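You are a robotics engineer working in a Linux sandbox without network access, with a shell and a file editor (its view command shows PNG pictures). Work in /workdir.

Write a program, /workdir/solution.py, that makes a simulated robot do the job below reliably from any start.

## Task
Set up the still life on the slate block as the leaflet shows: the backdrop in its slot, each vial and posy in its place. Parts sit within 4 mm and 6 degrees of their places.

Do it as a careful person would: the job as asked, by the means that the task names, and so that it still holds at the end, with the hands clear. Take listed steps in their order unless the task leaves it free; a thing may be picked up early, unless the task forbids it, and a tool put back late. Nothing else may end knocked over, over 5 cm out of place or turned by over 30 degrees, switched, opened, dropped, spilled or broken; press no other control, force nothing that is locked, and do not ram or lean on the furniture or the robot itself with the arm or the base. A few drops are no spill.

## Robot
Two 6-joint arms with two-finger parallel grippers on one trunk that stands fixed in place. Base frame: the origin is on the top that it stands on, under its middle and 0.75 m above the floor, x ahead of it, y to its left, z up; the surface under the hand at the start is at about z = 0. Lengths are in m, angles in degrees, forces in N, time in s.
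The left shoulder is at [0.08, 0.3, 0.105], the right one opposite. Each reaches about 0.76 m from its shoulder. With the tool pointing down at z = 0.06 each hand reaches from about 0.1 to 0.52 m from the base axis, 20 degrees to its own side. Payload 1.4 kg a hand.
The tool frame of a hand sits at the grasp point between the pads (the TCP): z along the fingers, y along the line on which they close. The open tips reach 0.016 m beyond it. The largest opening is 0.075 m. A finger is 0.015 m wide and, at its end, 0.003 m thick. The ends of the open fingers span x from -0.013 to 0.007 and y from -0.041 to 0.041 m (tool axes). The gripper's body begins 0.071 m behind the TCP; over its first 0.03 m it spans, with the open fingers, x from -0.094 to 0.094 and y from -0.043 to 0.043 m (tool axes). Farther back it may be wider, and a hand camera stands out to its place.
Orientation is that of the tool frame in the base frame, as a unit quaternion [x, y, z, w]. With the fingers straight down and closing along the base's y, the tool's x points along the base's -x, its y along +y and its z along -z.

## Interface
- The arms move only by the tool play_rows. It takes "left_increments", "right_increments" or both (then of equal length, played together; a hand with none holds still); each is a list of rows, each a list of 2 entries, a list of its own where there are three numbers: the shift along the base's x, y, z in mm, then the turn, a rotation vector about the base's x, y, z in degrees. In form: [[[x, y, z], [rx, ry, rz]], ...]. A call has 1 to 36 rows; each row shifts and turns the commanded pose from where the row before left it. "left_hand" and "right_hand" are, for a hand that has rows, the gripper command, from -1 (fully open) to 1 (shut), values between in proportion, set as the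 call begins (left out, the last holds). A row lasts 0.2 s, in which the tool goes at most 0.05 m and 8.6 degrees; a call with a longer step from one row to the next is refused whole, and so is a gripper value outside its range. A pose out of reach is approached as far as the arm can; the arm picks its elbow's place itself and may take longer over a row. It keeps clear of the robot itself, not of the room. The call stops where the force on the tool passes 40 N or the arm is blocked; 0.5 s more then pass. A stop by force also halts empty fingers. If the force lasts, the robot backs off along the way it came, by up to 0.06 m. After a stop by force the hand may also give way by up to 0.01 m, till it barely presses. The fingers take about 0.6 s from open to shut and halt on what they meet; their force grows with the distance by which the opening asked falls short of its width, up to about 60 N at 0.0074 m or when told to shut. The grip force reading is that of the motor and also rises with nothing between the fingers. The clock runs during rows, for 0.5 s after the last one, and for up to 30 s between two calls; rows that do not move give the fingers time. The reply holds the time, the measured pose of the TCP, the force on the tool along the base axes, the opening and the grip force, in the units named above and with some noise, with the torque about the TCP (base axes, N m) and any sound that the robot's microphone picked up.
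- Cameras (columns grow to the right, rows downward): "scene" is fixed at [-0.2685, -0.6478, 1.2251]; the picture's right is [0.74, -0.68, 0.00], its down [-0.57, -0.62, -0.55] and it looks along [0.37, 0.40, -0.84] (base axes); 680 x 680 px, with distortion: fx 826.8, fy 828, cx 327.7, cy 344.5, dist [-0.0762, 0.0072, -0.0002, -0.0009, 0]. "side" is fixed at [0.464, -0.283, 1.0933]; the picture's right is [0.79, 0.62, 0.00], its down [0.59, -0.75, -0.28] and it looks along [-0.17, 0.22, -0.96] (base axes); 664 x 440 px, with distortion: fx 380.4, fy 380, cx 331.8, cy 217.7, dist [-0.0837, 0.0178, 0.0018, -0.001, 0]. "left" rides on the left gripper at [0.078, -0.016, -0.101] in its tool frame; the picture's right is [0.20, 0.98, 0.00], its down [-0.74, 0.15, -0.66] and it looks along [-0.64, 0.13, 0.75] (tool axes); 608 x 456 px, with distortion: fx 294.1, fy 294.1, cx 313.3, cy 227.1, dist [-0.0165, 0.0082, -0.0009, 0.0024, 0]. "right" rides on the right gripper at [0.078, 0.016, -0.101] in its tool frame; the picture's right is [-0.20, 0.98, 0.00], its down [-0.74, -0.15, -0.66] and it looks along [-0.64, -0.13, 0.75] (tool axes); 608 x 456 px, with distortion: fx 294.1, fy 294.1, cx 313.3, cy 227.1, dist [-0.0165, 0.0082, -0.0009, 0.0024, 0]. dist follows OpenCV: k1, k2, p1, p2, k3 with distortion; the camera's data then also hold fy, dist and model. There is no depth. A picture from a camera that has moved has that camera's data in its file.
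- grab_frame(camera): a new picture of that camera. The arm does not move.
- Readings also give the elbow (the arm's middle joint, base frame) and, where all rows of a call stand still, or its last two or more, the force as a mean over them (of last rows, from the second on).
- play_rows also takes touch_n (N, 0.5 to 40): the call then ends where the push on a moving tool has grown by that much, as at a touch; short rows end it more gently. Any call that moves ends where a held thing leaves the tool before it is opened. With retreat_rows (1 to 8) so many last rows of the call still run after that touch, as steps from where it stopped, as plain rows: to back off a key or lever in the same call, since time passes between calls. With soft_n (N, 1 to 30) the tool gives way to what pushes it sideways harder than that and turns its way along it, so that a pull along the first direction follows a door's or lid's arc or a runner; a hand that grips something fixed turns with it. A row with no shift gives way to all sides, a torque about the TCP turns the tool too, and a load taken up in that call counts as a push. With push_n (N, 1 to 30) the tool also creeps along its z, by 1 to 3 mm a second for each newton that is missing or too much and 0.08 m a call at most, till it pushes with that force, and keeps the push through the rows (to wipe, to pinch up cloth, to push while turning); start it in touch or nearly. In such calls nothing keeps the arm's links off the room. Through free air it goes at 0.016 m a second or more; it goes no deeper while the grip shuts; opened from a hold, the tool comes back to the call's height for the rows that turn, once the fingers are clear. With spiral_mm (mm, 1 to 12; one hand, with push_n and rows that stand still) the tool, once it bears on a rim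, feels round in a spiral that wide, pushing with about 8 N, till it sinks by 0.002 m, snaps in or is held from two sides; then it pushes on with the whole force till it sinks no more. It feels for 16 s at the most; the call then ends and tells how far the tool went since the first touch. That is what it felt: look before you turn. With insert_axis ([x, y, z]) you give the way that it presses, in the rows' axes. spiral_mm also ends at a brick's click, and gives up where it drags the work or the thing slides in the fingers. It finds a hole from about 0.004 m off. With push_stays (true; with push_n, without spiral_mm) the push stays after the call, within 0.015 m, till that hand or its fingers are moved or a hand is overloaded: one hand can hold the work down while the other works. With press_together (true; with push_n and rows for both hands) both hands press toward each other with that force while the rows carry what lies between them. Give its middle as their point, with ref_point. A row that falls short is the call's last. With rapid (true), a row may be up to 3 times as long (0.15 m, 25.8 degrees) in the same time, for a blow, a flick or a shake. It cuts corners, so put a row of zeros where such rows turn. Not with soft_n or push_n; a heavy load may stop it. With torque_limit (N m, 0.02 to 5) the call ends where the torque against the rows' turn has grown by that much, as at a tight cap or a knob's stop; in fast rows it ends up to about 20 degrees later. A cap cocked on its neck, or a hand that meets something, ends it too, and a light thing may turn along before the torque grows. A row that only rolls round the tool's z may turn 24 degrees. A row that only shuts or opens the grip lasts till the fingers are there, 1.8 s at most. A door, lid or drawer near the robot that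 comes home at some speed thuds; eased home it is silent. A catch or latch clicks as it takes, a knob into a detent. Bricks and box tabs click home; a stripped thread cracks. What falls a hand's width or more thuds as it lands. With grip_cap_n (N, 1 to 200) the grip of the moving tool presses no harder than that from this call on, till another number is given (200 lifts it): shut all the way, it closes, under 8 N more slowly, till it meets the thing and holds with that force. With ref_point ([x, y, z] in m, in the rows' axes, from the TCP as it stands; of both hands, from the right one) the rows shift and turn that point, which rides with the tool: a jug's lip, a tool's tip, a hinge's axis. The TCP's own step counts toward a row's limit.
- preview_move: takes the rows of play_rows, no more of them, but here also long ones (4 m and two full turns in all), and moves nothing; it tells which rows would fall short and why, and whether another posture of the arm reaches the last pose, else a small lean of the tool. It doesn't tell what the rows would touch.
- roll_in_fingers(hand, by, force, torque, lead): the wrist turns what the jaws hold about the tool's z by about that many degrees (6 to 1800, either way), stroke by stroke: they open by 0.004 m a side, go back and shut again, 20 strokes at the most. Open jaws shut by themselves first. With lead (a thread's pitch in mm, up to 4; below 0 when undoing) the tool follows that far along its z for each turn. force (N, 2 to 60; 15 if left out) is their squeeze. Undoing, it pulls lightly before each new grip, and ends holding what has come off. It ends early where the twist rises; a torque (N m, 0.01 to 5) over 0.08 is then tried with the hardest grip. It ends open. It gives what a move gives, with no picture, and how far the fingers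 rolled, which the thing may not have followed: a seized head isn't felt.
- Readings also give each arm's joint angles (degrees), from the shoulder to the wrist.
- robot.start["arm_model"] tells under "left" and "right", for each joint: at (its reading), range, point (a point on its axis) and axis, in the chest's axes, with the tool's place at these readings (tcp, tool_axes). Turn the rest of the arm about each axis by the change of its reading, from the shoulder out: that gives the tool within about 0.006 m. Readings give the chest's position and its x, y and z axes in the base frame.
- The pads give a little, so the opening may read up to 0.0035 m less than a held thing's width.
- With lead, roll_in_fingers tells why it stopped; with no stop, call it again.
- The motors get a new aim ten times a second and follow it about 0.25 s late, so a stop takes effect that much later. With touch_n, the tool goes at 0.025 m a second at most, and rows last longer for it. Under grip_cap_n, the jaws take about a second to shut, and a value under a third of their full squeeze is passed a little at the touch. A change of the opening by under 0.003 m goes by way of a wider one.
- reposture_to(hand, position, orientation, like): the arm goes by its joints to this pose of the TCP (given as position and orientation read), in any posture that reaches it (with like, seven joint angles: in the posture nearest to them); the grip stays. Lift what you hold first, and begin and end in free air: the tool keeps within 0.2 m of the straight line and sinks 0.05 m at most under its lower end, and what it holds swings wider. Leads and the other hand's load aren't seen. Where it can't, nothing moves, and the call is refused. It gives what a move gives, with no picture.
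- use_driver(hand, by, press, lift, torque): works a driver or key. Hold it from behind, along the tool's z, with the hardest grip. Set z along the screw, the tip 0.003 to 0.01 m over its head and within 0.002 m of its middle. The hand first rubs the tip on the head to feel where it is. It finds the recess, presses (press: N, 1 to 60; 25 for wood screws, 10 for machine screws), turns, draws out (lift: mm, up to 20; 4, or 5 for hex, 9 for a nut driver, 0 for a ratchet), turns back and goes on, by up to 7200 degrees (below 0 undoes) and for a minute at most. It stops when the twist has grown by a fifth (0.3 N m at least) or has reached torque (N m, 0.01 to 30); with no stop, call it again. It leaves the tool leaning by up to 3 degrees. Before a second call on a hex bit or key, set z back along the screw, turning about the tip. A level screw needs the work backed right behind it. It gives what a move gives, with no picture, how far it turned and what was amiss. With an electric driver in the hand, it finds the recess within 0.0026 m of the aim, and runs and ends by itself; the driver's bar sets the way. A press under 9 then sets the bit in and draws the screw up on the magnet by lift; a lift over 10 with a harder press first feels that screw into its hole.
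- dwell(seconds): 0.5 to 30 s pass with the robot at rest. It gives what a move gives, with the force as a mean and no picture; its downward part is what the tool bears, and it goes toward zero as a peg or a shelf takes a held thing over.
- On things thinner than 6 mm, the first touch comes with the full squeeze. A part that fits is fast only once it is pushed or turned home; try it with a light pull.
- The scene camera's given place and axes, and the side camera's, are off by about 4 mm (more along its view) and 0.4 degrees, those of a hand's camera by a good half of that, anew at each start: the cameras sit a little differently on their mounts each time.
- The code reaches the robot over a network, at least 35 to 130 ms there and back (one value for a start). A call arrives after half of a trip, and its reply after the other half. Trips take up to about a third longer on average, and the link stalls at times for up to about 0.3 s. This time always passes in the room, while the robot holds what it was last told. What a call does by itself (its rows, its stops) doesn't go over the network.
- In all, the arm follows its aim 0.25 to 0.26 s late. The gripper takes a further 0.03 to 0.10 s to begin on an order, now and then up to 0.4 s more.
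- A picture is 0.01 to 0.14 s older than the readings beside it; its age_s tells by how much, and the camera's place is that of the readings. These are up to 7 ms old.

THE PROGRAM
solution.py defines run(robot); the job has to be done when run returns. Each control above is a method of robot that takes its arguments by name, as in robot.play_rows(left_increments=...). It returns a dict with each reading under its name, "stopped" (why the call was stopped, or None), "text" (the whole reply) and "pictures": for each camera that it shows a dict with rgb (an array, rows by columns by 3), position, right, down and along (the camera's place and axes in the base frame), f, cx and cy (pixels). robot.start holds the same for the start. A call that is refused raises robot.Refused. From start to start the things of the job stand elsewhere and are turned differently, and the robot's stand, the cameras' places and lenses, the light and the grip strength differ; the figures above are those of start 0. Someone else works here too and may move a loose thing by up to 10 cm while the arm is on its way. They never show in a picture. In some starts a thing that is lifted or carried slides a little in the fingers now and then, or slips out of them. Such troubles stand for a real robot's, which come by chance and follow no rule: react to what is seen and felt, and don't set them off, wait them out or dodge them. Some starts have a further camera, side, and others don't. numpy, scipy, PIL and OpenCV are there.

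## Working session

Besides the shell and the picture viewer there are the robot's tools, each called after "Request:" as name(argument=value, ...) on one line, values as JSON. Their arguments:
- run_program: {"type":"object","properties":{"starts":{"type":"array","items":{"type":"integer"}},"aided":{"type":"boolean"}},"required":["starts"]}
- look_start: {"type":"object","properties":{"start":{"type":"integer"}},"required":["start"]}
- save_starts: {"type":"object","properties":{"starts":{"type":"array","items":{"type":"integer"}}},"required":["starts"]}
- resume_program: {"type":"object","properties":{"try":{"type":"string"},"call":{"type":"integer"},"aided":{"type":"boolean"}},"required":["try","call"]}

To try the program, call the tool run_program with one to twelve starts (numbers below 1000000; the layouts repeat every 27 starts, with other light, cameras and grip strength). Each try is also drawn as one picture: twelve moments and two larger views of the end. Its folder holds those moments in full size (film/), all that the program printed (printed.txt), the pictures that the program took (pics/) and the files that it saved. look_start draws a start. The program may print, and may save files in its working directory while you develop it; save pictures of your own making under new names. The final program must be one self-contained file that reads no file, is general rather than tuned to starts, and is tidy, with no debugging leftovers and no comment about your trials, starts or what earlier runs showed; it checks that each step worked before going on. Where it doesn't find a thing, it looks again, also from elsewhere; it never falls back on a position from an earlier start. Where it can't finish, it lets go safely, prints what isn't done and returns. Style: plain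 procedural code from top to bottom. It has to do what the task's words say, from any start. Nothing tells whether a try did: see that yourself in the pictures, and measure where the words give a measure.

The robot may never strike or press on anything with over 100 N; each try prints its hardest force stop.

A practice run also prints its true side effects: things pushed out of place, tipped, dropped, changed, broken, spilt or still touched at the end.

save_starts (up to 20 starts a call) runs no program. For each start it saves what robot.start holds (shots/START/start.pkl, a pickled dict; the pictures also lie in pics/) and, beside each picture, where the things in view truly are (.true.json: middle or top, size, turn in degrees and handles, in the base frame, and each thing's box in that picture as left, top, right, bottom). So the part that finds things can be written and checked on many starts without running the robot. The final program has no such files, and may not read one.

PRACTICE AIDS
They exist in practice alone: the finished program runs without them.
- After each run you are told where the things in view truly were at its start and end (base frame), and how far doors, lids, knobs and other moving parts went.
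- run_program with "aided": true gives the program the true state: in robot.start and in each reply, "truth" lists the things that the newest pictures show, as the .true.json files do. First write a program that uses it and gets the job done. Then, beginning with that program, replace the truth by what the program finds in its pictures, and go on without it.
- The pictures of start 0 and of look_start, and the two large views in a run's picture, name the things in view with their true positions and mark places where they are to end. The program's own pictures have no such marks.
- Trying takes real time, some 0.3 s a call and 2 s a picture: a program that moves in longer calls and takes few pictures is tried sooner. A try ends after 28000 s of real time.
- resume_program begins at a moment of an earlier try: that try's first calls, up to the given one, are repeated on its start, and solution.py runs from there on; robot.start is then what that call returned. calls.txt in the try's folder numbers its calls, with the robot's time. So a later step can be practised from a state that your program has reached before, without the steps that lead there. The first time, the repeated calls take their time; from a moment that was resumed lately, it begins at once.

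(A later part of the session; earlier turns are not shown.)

```bash
cd /workdir && cat src/e_plan.py src/f_move.py
```

```text
from c_room import *
# ---------------------------------------------------------------- grips and ways

OPENING = {"board": 0.026, "vial": 0.042, "posy": 0.032}
LETTING_GO = {"board": 0.02, "vial": 0.034, "posy": 0.024}
THICKNESS = {"board": BOARD_THICK, "vial": 2 * VIAL_RADIUS, "posy": 2 * STEM_RADIUS}
ROOMY, TIGHT, HOVER = 0.014, 0.003, 0.01
BOARD_TWISTS = np.radians([0, 6, -6, 12, -12, 17, -17])  # where no grip is square to it, the board turns into the fingers
NO_LOAD = np.zeros((0, 4))


def parked(job):
    return dict(job, q=PARKED)


def obstacles_for(job, hand, without=(), berth=0.0):
    return body_solids(hand, job["q"][OTHER[hand]], berth) + [
        solid for name, pose in job["world"].items() if name not in without for solid in solids(name, pose)]


def gap_to_part(name, grips, balls):
    centres = balls[:, :3] @ np.swapaxes(grips[..., :3, :3], -1, -2) + grips[..., None, :3, 3]
    return np.min([(np.linalg.norm(np.maximum(abs(centres - centre) - half, 0), axis=-1) - rounding - balls[:, 3]).min(-1)
                   for _, centre, half, rounding, _ in solids(name, np.eye(4))], 0)


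def exits_of(name, grips):
    """For each grip, three shifts in the part's frame that free the open fingers, and which of them are of use."""
    back = -grips[:, :3, 2]
    ways = np.stack([back, UP + 0 * back, unit(back * [1, 1, 0] + [1e-6, 0, 0])], 1)
    lengths = np.arange(0.02, 0.125, 0.01)
    moved = shifted(grips[:, None, None], ways[:, :, None] * lengths[:, None])
    free = gap_to_part(name, moved, FINGER_BALLS) > 0.014
    unhindered = np.minimum(gap_to_part(name, moved, PALM_BALLS),
                            gap_to_part(name, moved, FINGER_BALLS + [0, OPENING[kind_of(name)] / 2, 0, 0])) > 0
    usable = (free & np.logical_and.accumulate(unhindered, -1)).any(-1)
    return ways * lengths[free.argmax(-1)][..., None], usable


def grips_of(name, pose=np.eye(4)):
    """The tool's poses in a part's frame that hold it, with more for a fallen vial, and how much less each is liked."""
    kind = kind_of(name)
    if kind == "board":
        options = [(x, z, lean, 0, 0.01 * abs(x)) for x in (-0.08, -0.06, -0.03, 0, 0.03, 0.06, 0.08)
                   for z in (0.06, 0.1, 0.14, 0.17, 0.19, 0.21) for lean in range(-110, 111, 10)]
    elif kind == "vial":
        top = VIAL_HEIGHT[name]
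        ways = itertools.product(range(-90, 61, 15), (0,)) if stands(pose) else itertools.product(range(-120, 91, 10), (0, 0.006))
        options = [(0, z, lean, back, 0.03 * z + 0.003 * (abs(lean) < 20) + 0.2 * back) for lean, back in ways
                   for z in (top - 0.012, max(0.038, top - 0.034))]
    else:
        options = [(0, z, lean, back, 0.03 * (0.104 - z) + 0.3 * back) for z in (0.06, 0.08, 0.104) for back in (0, 0.007)
                   for lean in (-120, -95, -80, -68, -58, -50, -42, 45, 55, 64, 72, 82, 100, 125)]
    x, z, lean, back, dislike = np.array(options).T
    grips = frame(about(1, -np.radians(lean)) @ np.diag([-1.0, 1, -1]), np.c_[x, 0 * x, z])
    grips = grips @ frame(position=np.c_[0.003 * (kind == "vial") + 0 * x, 0 * x, -back])
    camera = [0.083, 0, -0.107, 0.018]
    fingers = FINGER_BALLS + [0, THICKNESS[kind] / 2, 0, 0]
    usable = (gap_to_part(name, grips, np.vstack([PALM_BALLS, camera])) > 0.003) & (gap_to_part(name, grips, fingers) > -0.007)
    return grips[usable], dislike[usable]


def ways_in(name, grips):
    """The ways by which a held part can enter its place: poses relative to the seated part, the deepest first."""
    if name not in POSIES:
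        return [(frame(position=np.outer((0, BLOCK_TOP - BLOCK_FLOOR + HOVER), UP))[:, None], 0.0)]
    full = VIAL_HEIGHT[VIAL_OF[name]] - VIAL_FLOOR
    deep = np.clip(grips[:, 2, 3] - 0.026, 0.03, full)
    shallow = np.clip(full + grips[:, 2, 3] - 0.118, 0.034, full)
    ways = []
    for depth, lean, dislike in ((deep, 0, 0), (shallow, 0, 0.002), (shallow, -10, 0.004), (shallow, 10, 0.004)):
        depths = np.array([depth, 0.014 + 0 * deep, -HOVER + 0 * deep])
        leans = np.radians([0.3 * lean, lean, lean])[:, None]
        ways.append((frame(about(1, leans), full * UP) @ frame(position=-depths[..., None] * UP), dislike))
    return ways


def rate(job, hand, name, pose, grips, placing=False, extra=()):
    """For each grip, the most room that the hand has at a part's pose and on its way to and from there."""
    obstacles = obstacles_for(job, hand, [name]) + list(extra)
    width = (LETTING_GO if placing else OPENING)[kind_of(name)]
    spins = pose @ frame(about(2, np.radians(np.arange(0, 360, 180 if name == "board" else 6))))
    spins = spins[abs(spins[:, 2, 1]) < 0.45]
    best = [{"score": -1.0}] * len(grips)
    for steps, dislike in ways_in(name, grips) if placing else [(np.eye(4)[None, None], 0.0)]:
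        parts = np.broadcast_to(spins[None, :, None] @ steps[:, None], (len(steps), len(spins), len(grips), 4, 4))
        if not placing:
            parts = np.concatenate([parts, shifted(parts, 0.028 * UP)])
        q, room = joints_for(hand, parts @ grips)
        wanted = np.array([choice["score"] for choice in best]) < ROOMY - dislike
        spin, grip = np.nonzero((room.min(0) > 0) & wanted)
        if not len(grip):
            continue
        score = room_score(hand, q[:, spin, grip], room[:, spin, grip], obstacles, width)
        spin, grip, score = spin[score > 0], grip[score > 0], score[score > 0]
        if not len(grip):
            continue
        released = steps[0] @ grips  # a posy that is let go early sinks on between the fingers
        exits, usable = exits_of(name, released)
        usable &= (gap_to_part(name, released, np.vstack([PALM_BALLS, FINGER_BALLS + [0, width / 2, 0, 0]])) > 0)[:, None]
        away = spins[spin, None] @ shifted(released[grip, None], exits[grip] * np.reshape((0.5, 1), (2, 1, 1, 1)))
        scores = room_score(hand, *joints_for(hand, away), obstacles, width)
        scores = np.where(usable[grip], np.minimum(scores, score[:, None]), -1) - [0, 0.001, 0.001]
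        scores -= dislike + 0.01 * abs(spins[spin, 2, 1:2]) + 0.001 * (q[0, spin, grip, 4:5] ** 2)
        for g in np.unique(grip):
            k = np.flatnonzero(grip == g)[scores[grip == g].max(1).argmax()]
            if scores[k].max() > best[g]["score"]:
                best[g] = {"score": scores[k].max(), "hand": hand, "grip": grips[g], "parts": parts[:, spin[k], g],
                           "away": away[1, k, scores[k].argmax()]}
    return best


def room_score(hand, q, room, obstacles, width):
    """The least of the gaps and of the joints' room (0.2 m a radian) along the first axis; little gain once roomy."""
    gaps = np.zeros(room.shape)
    if (room > 0).any():
        gaps[room > 0] = clearance(hand, q[room > 0], obstacles, width, limit=0.03)
    least = np.minimum(gaps, 0.2 * room + TIGHT * (room > 0)).min(0)
    return np.minimum(least, 0.016 + 0.2 * least)


def scores_of(choices):
    return np.array([choice["score"] for choice in choices])


def elbow_room(job, name, poses):
    """For each of a part's poses, its gap to all else; none near the table's edge."""
    centres = part_balls(name)[:, :3] @ np.swapaxes(poses[:, :3, :3], 1, 2) + poses[:, None, :3, 3]
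    things = [rod(foot, foot + 0.1 * UP, 0.1) for foot in (FOOT["left"], FOOT["right"], 0 * UP)] + [
        solid for other, pose in job["world"].items() if other != name for solid in solids(other, pose)]
    gaps = np.min([np.linalg.norm(np.maximum(abs((centres - centre) @ rotation) - half, 0), axis=-1).min(1) - rounding
                   for rotation, centre, half, rounding, _ in things], 0)
    return gaps * on_table(job["world"]["table"], centres, 0.07).all(1)


def free_spots(job, name, count):
    """Poses on the table where a part can be put down to be taken anew, the roomiest first."""
    poses = np.array([flat_frame(*spot) for spot in RANDOM.uniform((0.08, -0.6, -np.pi), (0.52, 0.3, np.pi), (8 * count, 3))])
    if name in POSIES:
        poses = lying(poses, POSY_RESTING, 0.105, POSY_SLOPE)
    elif not stands(job["world"][name]):
        poses[::2] = lying(poses[::2], VIAL_RADIUS, 0)
    gaps = elbow_room(job, name, poses)
    order = np.argsort(-np.minimum(gaps, 0.06), kind="stable")
    return poses[order[gaps[order] > 0.03][:count]]


def plan_transfer(job, name):
    """How to take a part, and where to put it down first if that grip cannot bring it to its place."""
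    grips, dislike = grips_of(name, job["world"][name])
    for _, grip in job["held"].values():
        grips, dislike = np.concatenate([grip[None], grips]), np.r_[0, dislike]
    dislike = np.tile(dislike, 2)
    goal = place_of(name, job["world"]["block"])
    for twist in BOARD_TWISTS if name == "board" and not job["held"] else (0,):
        twisted = frame(about(2, twist) @ grips[:, :3, :3], grips[:, :3, 3])
        picks = [choice for hand in HANDS for choice in rate(job, hand, name, job["world"][name], twisted)]
        if scores_of(picks).max() > 2 * TIGHT:
            break
    taking = (scores_of(picks) - dislike * 0.5) * RANDOM.uniform(0.85 ** job["mishaps"], 1, len(picks))
    for hand in job["held"]:
        taking = np.where(np.arange(len(picks)) == HANDS.index(hand) * len(grips), ROOMY, -1.0)
    placing = np.concatenate([scores_of(rate(job, hand, name, goal, grips, True)) for hand in HANDS]) - dislike
    direct = np.minimum(taking, placing)
    score, pick, spot = direct.max(), picks[direct.argmax()], None
    hope = min(taking.max(), placing.max(), ROOMY)
    if score < 0.7 * hope and name == "board":
        for k in np.argsort(-taking * RANDOM.uniform(0.7, 1, len(taking)))[:8]:
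            if score < min(0.7 * hope, taking[k]):
                passing = min(taking[k], plan_handover(job, HANDS[k // len(grips)], name, grips[k % len(grips)])["score"])
                if passing > score:
                    score, pick = passing, picks[k]
    elif score < 0.7 * hope:
        useful = (np.maximum(taking, placing) > max(score, 0.4 * hope)).reshape(2, -1)
        for pose in free_spots(job, name, 150):
            there = np.full(useful.shape, -1.0)
            for k, hand in enumerate(HANDS):
                if useful[k].any():
                    there[k, useful[k]] = scores_of(rate(job, hand, name, pose, grips[useful[k]]))
            first, second = np.minimum(taking, there.ravel()), np.minimum(placing, there.ravel())
            if min(first.max(), second.max()) > max(score, 1.25 * direct.max()) + 0.001:
                score, pick, spot = min(first.max(), second.max()), picks[first.argmax()], pose
            if score > 0.85 * hope:
                break
    return score, pick, spot


def next_part(job, names):
    """Which of these parts to set first, so that the tightest of them has the most room."""
    block, room = job["world"]["block"], {}
    for name in names:
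        grips = grips_of(name, job["world"][name])[0]
        others = [other for other in names if other != name]
        room[name] = max(scores_of(rate(job, hand, name, job["world"][name], grips)).max() for hand in HANDS)
        for count in range(len(others), -1, -1):
            for earlier in itertools.combinations(others, count):
                extra = [solid for other in earlier for solid in solids(other, place_of(other, block))]
                best = room.get((name, frozenset(others)), -1)
                for hand in HANDS[::-1]:
                    if best < ROOMY:
                        best = max(best, scores_of(rate(job, hand, name, place_of(name, block), grips, True, extra)).max())
                room[name, frozenset(earlier)] = best
    return max(itertools.permutations(names), key=lambda order: sorted(
        np.minimum([room[order[0]]] + [room[name, frozenset(order[:k])] for k, name in enumerate(order)], ROOMY)))[0]


def plan_handover(job, giver, name, grip, any_grip=False):
    """A pose in the air where the other hand can take the board, if possible by a grip that suits its place."""
    taker = OTHER[giver]
    grips, dislike = grips_of(name)
    placing, own = (scores_of(rate(parked(job), hand, name, place_of(name, job["world"]["block"]), grips, True)) - dislike
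                    for hand in (taker, giver))
    if any_grip:
        placing = 0.5 * ROOMY - dislike
    elif placing.max() < 0.6 * min(own.max(), ROOMY):
        placing = ROOMY - dislike
    grips, placing = np.concatenate([grips, flat_frame(0, 0, np.pi) @ grips]), np.tile(placing, 2)
    apart = np.linalg.norm(grips[:, :3, 3] - grip[:3, 3], axis=1) > 0.08
    useful = apart & (placing > 0.5 * min(placing[apart].max(), ROOMY))
    grips, placing = grips[useful], placing[useful]
    exits, usable = exits_of(name, grips)
    count, best = 60000, {"score": 0.0}
    which, way = RANDOM.integers(len(grips), size=count), RANDOM.integers(3, size=count)
    yaw, lean, tilt = RANDOM.uniform(-1, 1, (3, count)) * [[np.pi], [0.9], [0.5]]
    poses = frame(about(2, yaw) @ about(0, lean) @ about(1, tilt), RANDOM.uniform((0.15, -0.25, 0.18), (0.5, 0.25, 0.5), (count, 3)))
    poses = poses @ frame(position=-UP * BOARD_HEIGHT / 2)
    giver_exits, giver_usable = exits_of(name, grip[None])
    leave = giver_exits[0, giver_usable[0].argmax()]
    q_giver, room_giver = joints_for(giver, poses @ shifted(grip, np.outer((0, 1), leave))[:, None])
    q_taker, room_taker = joints_for(taker, poses @ np.stack([grips[which], shifted(grips[which], exits[which, way])]))
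    promise = np.minimum(0.1 * np.minimum(room_giver, room_taker).min(0), placing[which]) * usable[which, way]
    promise *= 1 - 0.15 * np.hypot(lean, tilt)
    for k in np.argsort(-promise * RANDOM.uniform(0.6, 1, count))[:400]:
        if promise[k] > best["score"]:
            there = dict(job, q={giver: q_giver[0, k], taker: q_taker[0, k]})
            gap = min(clearance(giver, q_giver[:, k], obstacles_for(there, giver, [name]), OPENING[name]).min(),
                      clearance(taker, q_taker[:, k], obstacles_for(there, taker, [name]), OPENING[name]).min(),
                      clearance(giver, q_giver[0, k], obstacles_for(parked(job), giver, [name]), 0, load_of(name, grip))[0])
            if min(0.6 * gap, promise[k]) > best["score"]:
                best = {"score": min(0.6 * gap, promise[k]), "hand": taker, "grip": grips[which[k]], "parts": poses[k][None],
                        "away": poses[k] @ shifted(grips[which[k]], exits[which[k], way[k]]), "leave": leave}
    return best if any_grip or best["score"] > TIGHT else plan_handover(job, giver, name, grip, True)


def load_of(name, grip):
    balls = part_balls(name)
    return np.c_[apply(inverse(grip), balls[:, :3]), balls[:, 3]]


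def between(a, b, step):
    return np.linspace(a, b, int(np.linalg.norm((b - a) * JOINT_LEVER) / step) + 2)


def find_way(hand, start, goal, obstacles, width, load, margin):
    """Postures between which the arm moves clear of everything: two random trees, then short cuts."""
    ends = np.array([start, goal])
    at_ends = clearance(hand, ends, obstacles, width, load)

    def reached(a, b):
        line = between(a, b, 0.008)
        needed = (at_ends - 0.002 + 0.12 * np.linalg.norm((line[:, None] - ends) * JOINT_LEVER, axis=2)).min(1)
        bad = np.flatnonzero(clearance(hand, line, obstacles, width, load) < np.minimum(needed, margin))
        return (b, True) if not len(bad) else (line[max(bad[0] - 2, 0)], False)

    trees = [[[start]], [[goal]]]
    for round_ in range(900):
        growing, other = trees[round_ % 2], trees[1 - round_ % 2]
        aim = growing[RANDOM.integers(len(growing))][-1] + RANDOM.normal(size=6) * RANDOM.choice((0.1, 0.3, 0.8)) * (round_ > 0)
        aim = np.clip(aim, JOINT_LOW + 0.06, JOINT_HIGH - 0.06) if round_ else start
        for tree in (growing, other):
            nearest = tree[np.linalg.norm((np.array([way[-1] for way in tree]) - aim) * JOINT_LEVER, axis=1).argmin()]
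            aim, met = reached(nearest[-1], aim)
            tree.append(nearest + [aim])
        if met:
            break
    else:
        return None
    way = trees[0][-1] + trees[1][-1][-2::-1]
    for _ in range(2):
        points = [start] + [q for a, b in zip(way, way[1:]) for q in between(a, b, 0.1)[1:]]
        way, k = [start], 0
        while k < len(points) - 1:
            k = next((j for j in range(len(points) - 1, k + 1, -1) if reached(points[k], points[j])[1]), k + 1)
            way.append(points[k])
    return way
from e_plan import *
# ---------------------------------------------------------------- moving

# Per joint: how far friction holds it back, how that and its sag grow with each N m of weight, and its N m a radian.
STICTION = np.radians([0.45, 0.43, 0.3, 0.6, 0.62, 0.63])
STICTION_UNDER_LOAD = np.radians([0, 0.095, 0.105, 0.25, 0.8, 0])
SAG = np.radians([0, 0.023, 0.027, 0.08, 0.55, 0])
MOST_DROOP = np.radians([0.4, 0.6, 0.6, 1.5, 1.5, 1.5])
STIFFNESS = np.array([80, 80, 80, 10, 10, 10.0])
SWAY = np.array([1, 1, -1, 1, 1, 1])
LINK_MASS = ((0, 0, 0, 0), (1.47, 0, 0, 0.13), (0.98, 0.12, 0, 0.054), (0.47, 0.06, 0, 0.054), (0.4, 0, 0, 0), (0.7, 0.075, 0, -0.005))
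OUT_OF_REACH = "out of reach"
HELD_WIDTH = {"board": (0.0009, 0.005), "vial": (0.0155, 0.022), "posy": (0.0009, 0.014)}


def check(condition, trouble):
    if not condition:
        raise RuntimeError(trouble)


def weight_torques(hand, q):
    rotations, points, _ = chain(hand, q)
    weights = [(mass, points[k] + rotations[k] @ centre) for k, (mass, *centre) in enumerate(LINK_MASS)]
    moments = np.array([sum(mass * (centre - points[k]) for mass, centre in weights[k:]) for k in range(6)])
    return 9.81 * (np.cross(UP, moments) * [rotations[k][:, JOINT_AXIS[k]] for k in range(6)]).sum(1)


def joint_error(hand, q, trend, values):
    """How far the joints are from their readings: offset, play after the last motion, sag, and play under the weight."""
    torque = weight_torques(hand, q)
    return values[..., 0:6] + values[..., 6:12] * trend + values[..., 12:18] * torque + values[..., 18:24] * np.tanh(torque / 0.06)


def aim_for(job, hand, q, trend=0):
    """What to ask of the motors for a posture, and how far friction would hold each joint back from it."""
    torque = weight_torques(hand, q)
    return (q - joint_error(hand, q, trend, arm_values(job, hand)) - SAG * torque + job["droop"][hand],
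            STICTION + STICTION_UNDER_LOAD * abs(torque))


def motor_angles(hand, pose):
    return joints_for(hand, STAND[hand] @ pose)[0]


def motor_pose(hand, angles):
    return inverse(STAND[hand]) @ tool_pose(hand, angles)


def arm_values(job, hand):
    return job["value"][job["index"][hand]]


def tool_of(job, hand):
    return tool_pose(hand, job["q"][hand])


def take_readings(job, reply):
    job["reply"] = reply
    for hand in HANDS:
        job["read"][hand] = frame(Rotation.from_quat(reply[hand + "_orientation"]).as_matrix(), reply[hand + "_position"])
        angles = motor_angles(hand, job["read"][hand])
        job["q"][hand] = angles + joint_error(hand, angles, job["trend"][hand], arm_values(job, hand))
        job["width"][hand] = reply[hand + "_width"]


def send(job, hand, aims, **options):
    """Plays the rows that lead the commanded pose through these poses; tells why they were stopped, if so."""
    rows, before = [], job["aim"][hand]
    for aim in aims:
        shift, spin = 1000 * (aim - before)[:3, 3], np.degrees(turn_vector(aim[:3, :3] @ before[:3, :3].T))
        count = int(max(np.linalg.norm(shift) / 48, np.linalg.norm(spin) / 8.4)) + 1
        shift, spin = (shift / count).round(1), (spin / count).round(2)
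        rows += [[shift, spin]] * count
        before = frame(turn(np.radians(count * spin)) @ before[:3, :3], before[:3, 3] + 0.001 * count * shift)
    job["aim"][hand] = before
    for chunk in np.array_split(np.array(rows), -(-len(rows) // 36)):
        take_readings(job, job["robot"].play_rows(**{hand + "_increments": chunk.tolist()}, **options))
        if job["reply"]["stopped"] or OUT_OF_REACH in job["reply"]["text"]:
            job["aim"][hand] = job["read"][hand]
            job["adrift"].add(hand)
            return job["reply"]["stopped"] or OUT_OF_REACH
    return None


def follow(job, hand, postures, **options):
    """Goes through postures, one a row, aiming ahead by what the joints' friction holds back."""
    aims, before, trend = [], job["q"][hand], job["trend"][hand]
    for q in postures:
        trend, before = np.clip(trend + (q - before) / 0.004, -1, 1), q
        angles, stiction = aim_for(job, hand, q, trend)
        aims.append(angles + 0.9 * stiction * trend)
    job["trend"][hand] = trend
    return send(job, hand, motor_pose(hand, aims + [aims[-1], angles]), **options)


def paced(hand, way, step):
    """Postures along a way, about a step of the tool apart, easing in and out."""
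    line = np.vstack([between(a, b, 0.003) for a, b in zip(way, way[1:])])
    moves = six_of(inverse(tool_pose(hand, line[:-1])) @ tool_pose(hand, line[1:]))
    length = np.r_[0, np.cumsum(np.max([np.linalg.norm(moves[:, :3], axis=1), 0.33 * np.linalg.norm(moves[:, 3:], axis=1),
                                        0.25 * abs(np.diff(line, axis=0)).max(1)], 0) + 1e-9)]
    count = int(length[-1] / step) + 3
    steps = np.minimum(np.minimum(np.arange(count) + 1.0, count - 0.4 - np.arange(count)), 2.5)
    return np.array([np.interp(np.cumsum(steps) / steps.sum() * length[-1], length, angles) for angles in line.T]).T


def clear_way(job, hand, goal, berth):
    """Postures, one a row, that bring the arm with its load to a goal, as far from everything as can be found."""
    name, grip = job["held"].get(hand, (None, None))
    ends, bulk = np.array([job["q"][hand], goal]), (job["width"][hand], load_of(name, grip) if name else NO_LOAD)
    spare = clearance(hand, ends, body_solids(hand, job["q"][OTHER[hand]], berth), *bulk).min() - 0.025
    for berth, margin in ((np.clip(berth + spare, 0, berth), 0.028), (0, 0.022), (0, 0.012), (0, 0.012)):
        way = find_way(hand, *ends, obstacles_for(job, hand, [name], berth), *bulk, margin)
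        if way is not None:
            break
    check(way is not None, f"the {hand} arm has no clear way")
    return paced(hand, way, 0.03 if name else 0.04)


def travel(job, hand, goal):
    """Brings the arm to a posture; where the robot won't go so near itself, it goes back and farther round."""
    start = job["q"][hand]
    job["droop"][hand] *= abs(goal - start).max() < 0.5
    for berth in (0.035, 0.08):
        stopped = follow(job, hand, clear_way(job, hand, goal, berth))
        carry_along(job, hand)
        if not stopped and hand in job["adrift"]:
            regain_aim(job, hand, goal)
        if not stopped or abs(job["q"][hand] - goal).max() < 0.06:
            return
        check(stopped == OUT_OF_REACH, f"the {hand} arm was stopped: {stopped}")
        follow(job, hand, clear_way(job, hand, start, 0))
        carry_along(job, hand)
    check(False, f"the {hand} arm can't get past the robot's body")


def regain_aim(job, hand, posture):
    """After a call has ended early the commanded pose is in doubt; swayed free of friction, the arm shows it."""
    job["adrift"].discard(hand)
    settle(job, hand, tool_pose(hand, posture), np.inf)
    job["droop"][hand] = np.zeros(6)
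    job["aim"][hand] = motor_pose(hand, aim_for(job, hand, job["q"][hand])[0])


def try_travel(job, hand, goal):
    """Travels where that is only of use, not needed; tells whether it got there."""
    try:
        travel(job, hand, goal)
    except RuntimeError:
        log("no travel", traceback.format_exc()[-200:])  # DEV
        return False
    return True


def blend(a, b, count):
    share = np.arange(1, count + 1)[:, None] / count
    return frame(turn(share * turn_vector(b[:3, :3] @ a[:3, :3].T)) @ a[:3, :3], a[:3, 3] + share * (b - a)[:3, 3])


def glide(job, hand, pose, step=0.008, **options):
    """Moves the tool straight to a pose."""
    now = tool_of(job, hand)
    move = six_of(inverse(now) @ pose)
    count = int(max(np.linalg.norm(move[:3]), 0.2 * np.linalg.norm(move[3:])) / step) + 1
    stopped = follow(job, hand, joints_for(hand, blend(now, pose, count))[0], **options)
    carry_along(job, hand)
    return stopped


def settle(job, hand, pose, tolerance=0.0015, sway=1.4, point=(0, 0, 0)):
    """Frees the joints from their friction by a fading sway about the pose, until a point of the tool rests there."""
    q = joints_for(hand, pose)[0]
    job["trend"][hand] = np.zeros(6)
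    for gain in (0.6, 0.5, 0.4, 0.3):
        angles, stiction = aim_for(job, hand, q)
        sizes = np.arange(sway, 0.3, -0.15)
        sizes = np.r_[np.repeat(sizes * (-1) ** np.arange(len(sizes))[::-1], 2), 0]
        send(job, hand, motor_pose(hand, angles + np.outer(sizes, SWAY * stiction)))
        carry_along(job, hand)
        job["droop"][hand] = np.clip(job["droop"][hand] + gain * (q - job["q"][hand]), -MOST_DROOP, MOST_DROOP)
        tool, sway = tool_of(job, hand), min(sway, 1.2)
        miss = np.r_[(apply(tool, point) - apply(pose, point)) * [1, 1, 0.5], 0.08 * six_of(inverse(pose) @ tool)[3:]]
        if np.linalg.norm(miss) < tolerance or force_on(job, hand) > 7:
            break


def bear(job, hand, poses, points, forces, sway=0.9):
    """Leads the tool through poses, swaying against the joints' friction, while it presses with forces at points."""
    q = joints_for(hand, poses)[0]
    rotations, origins, _ = chain(hand, q)
    torques = np.stack([(np.cross(rotation[:, :, axis], points - origin) * forces).sum(1)
                        for rotation, origin, axis in zip(rotations, origins, JOINT_AXIS)], 1)
    sizes = sway * np.resize([1, 1, -1, -1], len(q)) * np.minimum(np.arange(len(q))[::-1] / 3, 1)
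    job["trend"][hand] = np.zeros(6)
    angles, stiction = aim_for(job, hand, q[-1])
    send(job, hand, motor_pose(hand, angles + q - q[-1] + torques / STIFFNESS + np.outer(sizes, SWAY * stiction)))
    carry_along(job, hand)


def force_on(job, hand):
    return np.linalg.norm(job["reply"][hand + "_contact_force"])


def holding(job, hand):
    least, most = HELD_WIDTH[kind_of(job["held"][hand][0])]
    return least < job["width"][hand] < most


def carry_along(job, hand):
    if hand in job["held"]:
        name, grip = job["held"][hand]
        job["world"][name] = tool_of(job, hand) @ inverse(grip)
        job["spots"].pop(name, None)
        check(holding(job, hand), f"the {hand} hand has no hold of the {title_of(name)}")


def set_fingers(job, hand, width, rows=2, **options):
    send(job, hand, [job["aim"][hand]] * rows, **{hand + "_hand": float(np.clip(1 - width / 0.0375, -1, 1))}, **options)
    return job["width"][hand]


def park(job, hand):
    if abs(job["q"][hand] - PARKED[hand]).max() > 0.1:
        travel(job, hand, PARKED[hand])


def lift_clear(job, hand, table):
    """Raises a hand straight up and off a near wall, leaning it only as far as the wrist needs, and draws it in."""
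    way, start = [job["q"][hand]], tool_of(job, hand)
    if clearance(hand, way[0], solids("table", table)[:1], job["width"][hand])[0] < 0.03:
        start = shifted(start, -0.02 * table[:3, 1])
    leans = turn(np.outer(np.arange(0, 1.2, 0.02), about(2, way[0][0]) @ [0, -1, 0])) @ start[:3, :3]
    for z in np.arange(start[2, 3] + 0.01, 0.32, 0.02):
        q, room = joints_for(hand, frame(leans, np.r_[start[:2, 3], z]))
        if room.max() > 0.02:
            way.append(q[np.argmax(room > 0.02)])
    check(not follow(job, hand, paced(hand, way + [np.r_[way[-1][0], LOOKOUT[1:]]], 0.03)), f"the {hand} arm can't rise")
```

```bash
cd /workdir && cat src/c_room.py && cat tmp/t70.py tmp/t69.py && cat dev.py
```

```text
from a_kin import *
from b_cam import *
# ---------------------------------------------------------------- the parts and their places

BLOCK_HALF = np.array([0.11, 0.043])
BLOCK_TOP, BLOCK_FLOOR = 0.03, 0.008
HOLE_PITCH, HOLE_Y, HOLE_RADIUS = 0.065, -0.018, 0.01012
SLOT_Y, SLOT_HALF = 0.031, np.array([0.0908, 0.0018])
BOARD_HALF, BOARD_HEIGHT, BOARD_THICK = 0.09, 0.22, 0.003
VIAL_RADIUS, VIAL_FLOOR, RIM_RADIUS, RIM_HALF = 0.01, 0.005, 0.0086, 0.001
VIAL_HEIGHT = {"blue": 0.072, "orange": 0.088, "green": 0.056}
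STEM_RADIUS, POSY_HEAD, POSY_RESTING, POSY_SLOPE = 0.0055, 0.175, 0.014, 0.085
TABLE_HALF = np.array([0.6, 0.4])

# The leaflet, seen with the backdrop behind: from the left, yellow in blue, teal in orange, pink in green.
COLUMN = {"blue": -1, "orange": 0, "green": 1, "yellow": -1, "teal": 0, "pink": 1}
VIALS, POSIES = ("blue", "orange", "green"), ("yellow", "teal", "pink")
VIAL_OF = dict(zip(POSIES, VIALS))
THINGS = ("block", "board") + VIALS + POSIES


def kind_of(name):
    return "vial" if name in VIALS else "posy" if name in POSIES else name


def title_of(name):
    return f"{name} {kind_of(name)}" if name in COLUMN else name


def middle_of(name):
    return UP * {"board": BOARD_HEIGHT / 2, "block": BLOCK_TOP, "posy": 0.105}.get(kind_of(name), VIAL_HEIGHT.get(name, 0) / 2)


def place_of(name, block):
    """Where a part's frame (at its foot, z along it) is to end."""
    if name == "board":
        return block @ frame(position=(0, SLOT_Y, BLOCK_FLOOR))
    return block @ frame(position=(COLUMN[name] * HOLE_PITCH, HOLE_Y, BLOCK_FLOOR + VIAL_FLOOR * (name in POSIES)))


def holder_of(board):
    return flat_frame(*board[:2, 3], yaw_of(board[:3, 0]))


def lying(pose, height, back, slope=0.0):
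    """The frame of a long part that lies along a level pose's x, with its foot so far back."""
    return pose @ frame(about(1, np.pi / 2 - slope), (0, 0, height)) @ frame(position=(0, 0, -back))


def stands(pose):
    return pose[2, 2] > 0.5


def end_for_end(name, pose):
    return pose @ frame(about(1, np.pi), 2 * middle_of(name))


def on_table(table, points, margin=0.0):
    return (abs(apply(inverse(table), points)[..., :2]) < TABLE_HALF - margin).all(-1)


# ---------------------------------------------------------------- room for the arm

FINGER_BALLS = 0.001 * np.array([(x, y, z, r) for z, y, r, row in (
    (13, 1.5, 3.5, (0,)), (6, 2, 3.5, (1, -5)), (-2, 2.5, 4, (1, -5, -11)), (-11, 3.5, 5, (0, -10, -20)),
    (-21, 6.5, 7.5, (-2, -15, -28)), (-34, 10, 10.5, (-5, -22, -40)), (-50, 12, 13, (-7, -30, -55)),
    (-61, 12, 13, (-60, -81)), (-72, 11, 13, (-8, -44, -80))) for x in row])
PALM_BALLS = 0.001 * np.array(
    [(x, y, -78, 13) for x in (-8, -26, -44, -62, -80) for y in (-31, 31)]
    + [(x, y, -78, 13) for x in (-8, -80) for y in (-10, 10)]
    + [(-76, y, -100, 17) for y in (-9, 9)] + [(-12, y, -92, 12) for y in (-26, 0, 26)]
    + [(-44, 0, z, 31) for z in (-100, -122, -144, -166)]
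    + [(x, 0, -118, 14) for x in (0, 20, 40, 60)])
ARM_BALLS = ((1, [(0, 0, 0.16, 0.04), (0, 0, 0.21, 0.04)]),
             (2, [(0, 0, 0, 0.055)] + [(x, 0, 0.06, 0.036) for x in (0.04, 0.08, 0.12, 0.16, 0.2)]),
             (3, [(0, 0, 0, 0.044), (0.03, 0, 0.01, 0.036), (0.072, 0, 0.055, 0.035), (0.072, 0, 0.08, 0.036)]))


def slab(pose, centre, half, rounding=0.0):
    """An obstacle: a box grown by a radius."""
    pose = pose @ frame(position=centre)
    span = np.abs(pose[:3, :3]) @ half + rounding
    return pose[:3, :3], pose[:3, 3], np.asarray(half, float), rounding, span


def rod(a, b, radius):
    along = unit(np.subtract(b, a))
    side = unit(np.cross(along, [0.36, 0.8, 0.48]))
    pose = frame(np.array([side, np.cross(along, side), along]).T, np.add(a, b) / 2)
    return slab(pose, (0, 0, 0), (0, 0, np.linalg.norm(np.subtract(b, a)) / 2), radius)


def grown(solid, by):
    return (*solid[:3], solid[3] + by, solid[4] + by)


def solids(name, pose):
    kind = kind_of(name)
    if kind == "vial":
        return [slab(pose, (0, 0, VIAL_HEIGHT[name] / 2), (0.004, 0.004, VIAL_HEIGHT[name] / 2 - 0.005), 0.006)]
    if kind == "posy":
        return [slab(pose, (0, 0, 0.075), (0, 0, 0.07), 0.008), slab(pose, (0, 0, 0.175), (0, 0, 0.02), 0.027)]
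    if kind == "leaflet":
        return [slab(pose @ frame(about(0, -0.505), (0, -0.023, 0.1325)), (0, 0.02, 0), (0.21, 0.02, 0.151), 0.004),
                slab(pose, (0, 0.05, 0.07), (0.21, 0.047, 0.07), 0.004)]
    if kind == "table":
        return [slab(pose, (0, 0.91, 1), (2, 0.5, 1.5)), slab(pose, (1.25, 0, 1), (0.5, 2, 1.5)),
                slab(pose, (-1.22, 0, 0), (0.5, 0.5, 0.27))]
    if kind == "unseen":
        return [slab(pose, (1.22, 0, 0), (1, 2, 0.24)), slab(np.eye(4), (1, 0, 0), (1, 2, 0.1))]
    centre, half = {"block": ((0, 0, 0.015), (0.11, 0.043, 0.015)), "board": ((0, 0, 0.11), (0.09, 0.002, 0.11)),
                    "holder": ((0, 0, 0.013), (0.04, 0.03, 0.013)), "rest": ((0, 0, 0.007), (0.012, 0.1, 0.0075))}[kind]
    return [slab(pose, centre, half)]


def part_balls(name):
    """Balls that cover a carried part, in its own frame."""
    if name in VIALS:
        return np.array([(0, 0, z, 0.011) for z in np.linspace(0.009, VIAL_HEIGHT[name] - 0.009, 6)])
    if name in POSIES:
        return np.array([(0, 0, z, 0.007) for z in np.arange(0.005, 0.135, 0.012)]
                        + [(0, 0, z, 0.023) for z in (0.155, 0.173, 0.191)])
    return np.array([(x, 0, z, 0.004) for x in np.linspace(-0.087, 0.087, 11) for z in np.linspace(0.003, 0.217, 12)
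                     if abs(x) > 0.08 or z < 0.01 or z > 0.21 or abs(abs(x) - 0.035) < 0.005])


def body_solids(hand, other_q, berth=0.0):
    """The arms' feet, and with an extra berth the trunk and the other arm."""
    rotations, points, tool = chain(OTHER[hand], other_q)
    feet = [rod((0, 0, 0), (0, 0, 0.06), 0.057), rod(FOOT[hand], FOOT[hand] + [0, 0, 0.1], 0.06),
            *[slab(np.eye(4), foot, (0.037, 0.1, 0.066), 0.005) for foot in FOOT.values()]]
    trunk = [rod((-0.01, 0, 0.11), (-0.161, 0, 0.544), 0.03), rod((-0.161, 0, 0.56), (-0.113, 0, 0.669), 0.08)]
    arm = [rod(points[0], points[1], 0.06), rod(points[1], points[2], 0.056),
           rod(points[2] + rotations[2] @ [0.03, 0, 0.06], points[3], 0.046),
           rod(points[4], points[4] + rotations[3] @ [0, 0, 0.08], 0.04),
           rod(points[3], apply(tool, (-0.044, 0, -0.1)), 0.046),
           slab(tool, (-0.044, 0, -0.07), (0.046, 0.06, 0.03), 0.004),
           slab(tool, (-0.02, 0, -0.014), (0.024, 0.045, 0.028), 0.004),
           rod(apply(tool, (0, 0, -0.12)), apply(tool, (0.083, 0, -0.107)), 0.034)]
    return feet + [grown(solid, berth / 2) for solid in trunk] + [grown(solid, berth) for solid in arm]


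def arm_balls(hand, q, width, load):
    rotations, points, tool = chain(hand, q)
    finger = FINGER_BALLS + [0, width / 2, 0, 0]
    camera = np.r_[apply(MOUNT[hand], (0, 0, -0.007)), 0.02]
    balls = np.vstack([finger, finger * [1, -1, 1, 1], PALM_BALLS, camera, load])
    centres = [balls[:, :3] @ np.swapaxes(tool[:, :3, :3], 1, 2) + tool[:, None, :3, 3]]
    radii = [balls[:, 3]]
    for k, link in ARM_BALLS:
        link = np.array(link)
        centres.append(link[:, :3] @ np.swapaxes(rotations[k], 1, 2) + points[k][:, None])
        radii.append(link[:, 3])
    return np.concatenate(centres, 1), np.concatenate(radii), len(balls), points


def gap_to_rod(centres, a, b):
    along, offset = (b - a)[:, None], centres - a[:, None]
    share = np.clip((offset * along).sum(-1) / (along * along).sum(-1), 0, 1)
    return np.linalg.norm(offset - share[..., None] * along, axis=-1)


def clearance(hand, q, obstacles, width, load=np.zeros((0, 4)), limit=0.04):
    """For each posture, the least gap between the arm with its load and the room, up to a limit."""
    q = np.atleast_2d(q)
    if len(q) > 500:
        return np.concatenate([clearance(hand, some, obstacles, width, load, limit) for some in np.array_split(q, 2)])
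    centres, radii, in_hand, points = arm_balls(hand, q, width, load)
    gaps = np.minimum(centres[..., 2] - radii + 0.008 * (radii < 0.0036), limit)
    some = np.r_[0:in_hand - len(load):3, in_hand - len(load) - 1:in_hand]
    own = (gap_to_rod(centres[:, some], points[1], points[2]) - radii[some] - 0.045).min(1)
    some = np.r_[in_hand - len(load) - 1:in_hand]
    own = np.minimum(own, (gap_to_rod(centres[:, some], centres[:, in_hand + 3], points[3]) - radii[some] - 0.035).min(1))
    ahead = unit((points[1] - points[0]) @ STAND[hand][:3, :3] * [1, 1, 0])
    own = np.minimum(own, np.einsum("ni,ni->n", points[4] - points[0], ahead) - 0.05)
    flat, flat_gaps = centres.reshape(-1, 3), gaps.reshape(-1)
    x, y, z = np.ascontiguousarray(flat.T, np.float32)
    reach = np.tile(radii + limit, len(centres)).astype(np.float32)
    for rotation, centre, half, rounding, span in obstacles:
        (cx, cy, cz), (sx, sy, sz) = centre.tolist(), span.tolist()
        near = np.flatnonzero(np.maximum(np.maximum(abs(x - cx) - sx, abs(y - cy) - sy), abs(z - cz) - sz) < reach)
        if len(near):
            beyond = np.maximum(np.abs((flat[near] - centre) @ rotation) - half, 0)
            gap = np.sqrt(np.einsum("ij,ij->i", beyond, beyond)) - rounding - reach[near] + limit
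            flat_gaps[near] = np.minimum(flat_gaps[near], gap)
    return np.minimum(flat_gaps.reshape(gaps.shape).min(1), own)
exec(open('/workdir/an.py').read())
import re
for d in sorted(glob.glob('/workdir/runs/0*/calls.pkl')):
    run=d.split('/')[-2]
    if run<'019' or run[:3]=='021': continue
    m=re.search(r'PLAN board \S+ (.*)\n(?:.*\n)*?\[(\d+) .*gripped board',open('/workdir/runs/%s/dev.txt'%run).read())
    if not m: continue
    c=int(m[2]); s=''
    for n,k,kw,out in calls(run):
        if c<=n<=c+2:
            B=[t for t in out.get('truth') or [] if t['name']=='backdrop board']; H=[t for t in out.get('truth') or [] if t['name']=='slotted block' and t['centre'][1]<.6]
            if n<c+2: s+=' | B z%s t%s ft%s'%(B[0]['centre'][2],B[0].get('tilt'),B[0].get('foot_top_z',[0])[0]) if B else ' | -'
            s+=' H %s y%s t%s'%(H[0]['centre'][2],H[0]['yaw'],H[0].get('tilt')) if H else ' -'
    print(run[1:3],run[9:],int(run[9:])%27,m[1][:22],s)
exec(open('/workdir/an.py').read())
for d in sorted(glob.glob('/workdir/runs/0*/calls.pkl')):
    run=d.split('/')[-2]
    if run<'016': continue
    H={}
    for n,k,kw,out in calls(run):
        for t in out.get('truth') or []:
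            if t['name'] in('slotted block','stem rest','slate block') and t['centre'][1]<.6: H.setdefault(t['name'],[]).append((n,*t['centre'][:2],t['yaw']))
    for k,v in H.items():
        v=np.array(v); dy=(v[:,3]-v[0,3]+180)%360-180; dd=np.hypot(*(v[:,1:3]-v[0,1:3]).T)
        if abs(dy).max()>5 or dd.max()>.012: print(run,int(run[9:])%27,k,'turn',dy[-1],'shift',(dd[-1]*1e3).round(),'at',v[np.argmax((abs(dy)>4)|(dd>.01)),0])
import resource, pickle, time, os, traceback
np.set_printoptions(precision=2,suppress=True,linewidth=190)
DEV={'calls':0,'n':0}
def log(*a):
    with open('dev.txt','a') as f: print('[%d %.0fs cpu%.0f]'%(DEV['calls'],DEV.get('clock',0),time.process_time()),*a,file=f)
class Wrap:
    def __init__(s,r): s.r=r; s.start=r.start; s.Refused=r.Refused
    def __getattr__(s,k):
        def f(**kw):
            out=getattr(s.r,k)(**kw); DEV['calls']+=1; DEV['clock']=out.get('clock',DEV.get('clock',0))
            if out.get('truth'): DEV['truth']=out['truth']
            with open('calls.pkl','ab') as g: pickle.dump((DEV['calls'],k,kw,{a:b for a,b in out.items() if a!='pictures'}),g)
            if out.get('stopped'): log('STOPPED',out['stopped'])
            return out
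        return f
_make_view=make_view
def make_view(name,picture):
    v=_make_view(name,picture); DEV['n']+=1; os.makedirs('v',exist_ok=True)
    v['file']='v/%03d_%s.png'%(DEV['n'],name); v['call']=DEV['calls']; v['dir']=os.getcwd()
    cv2.imwrite(v['file'],np.asarray(picture['rgb'],np.uint8)[...,::-1]); return v
_mask=mask_robot
def mask_robot(view,joints,widths,mount):
    view['robot']=(dict(joints),dict(widths),mount); _mask(view,joints,widths,mount); DEV.setdefault('views',[]).append(view)
def save(job,tag):
    maps=[(v,{k:v.pop(k) for k in('rgb','free') if k in v}) for v in DEV['views']]
    pickle.dump(({k:x for k,x in job.items() if k!='robot'},STAND,JOINT_OFFSET,DEV),open('job_%03d_%s.pkl'%(DEV['calls'],tag),'wb'))
    for v,m in maps: v.update(m)
    log('saved',tag,'MB',resource.getrusage(0).ru_maxrss//1024)
def revive(v):
    v['rgb']=cv2.imread(v['dir']+'/'+v['file'])[...,::-1].copy(); v['number']=next(VIEW_NUMBERS); _mask(v,*v['robot'])
def restore(robot,path):
    job,a,b,c=pickle.load(open(path,'rb')); STAND.update(a); JOINT_OFFSET.update(b); DEV.update(c); job['robot']=robot
    for v in job['views']: revive(v)
    if robot: take_readings(job,{k:v for k,v in robot.start.items() if k!='pictures'}) if 'left_position' in robot.start else None
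    return job
_sight=sight
def sight(job,view,name):
    n=len(job.get('log',[])); r=_sight(job,view,name)
    if len(job.get('log',[]))>n:
        f=job['log'][-1][2]; f['verdict']=r
        with open('sight.txt','a') as g: print(DEV['calls'],view['file'],name,r,f['hits'],f['visible'],file=g)
    return r
MM=np.array([1e3]*3+[57.3]*3)
def mm(a,b): return np.r_[(a-b)[:3,3]*1e3,np.degrees(turn_vector(a[:3,:3]@b[:3,:3].T))].round(1)
def gs(g): return '(%d,%d,%d)'%(g[0,3]*1000,g[2,3]*1000,round(np.degrees(np.arctan2(g[0,2],-g[2,2]))))
TRUE={'slate block':'block','backdrop board':'board','short glass vial':'green','medium glass vial':'blue','tall glass vial':'orange','pink dried posy':'pink','teal dried posy':'teal','yellow dried posy':'yellow'}
def _true(name):
    T={TRUE.get(t['name']):t for t in DEV.get('truth',[])}
    if 'block' in T: DEV['tblock']=T['block']
    if name not in T or 'tblock' not in DEV: return None
    b=DEV['tblock']; return apply(inverse(flat_frame(*b['centre'][:2],np.radians(b['yaw']))),T[name]['centre']),T[name].get('tilt')
def true_offset(name):
    t=_true(name)
    return t and '%s tilt %s'%(((t[0]-apply(place_of(name,np.eye(4)),middle_of(name)))*1000).round(1),t[1])
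def true_error(job,name):
    t=_true(name)
    return t and '%s tilt %.1f/%s'%(((apply(inverse(job['world']['block'])@job['world'][name],middle_of(name))-t[0])*1000).round(1),np.degrees(np.arccos(min(1,job['world'][name][2,2]))),t[1])
```

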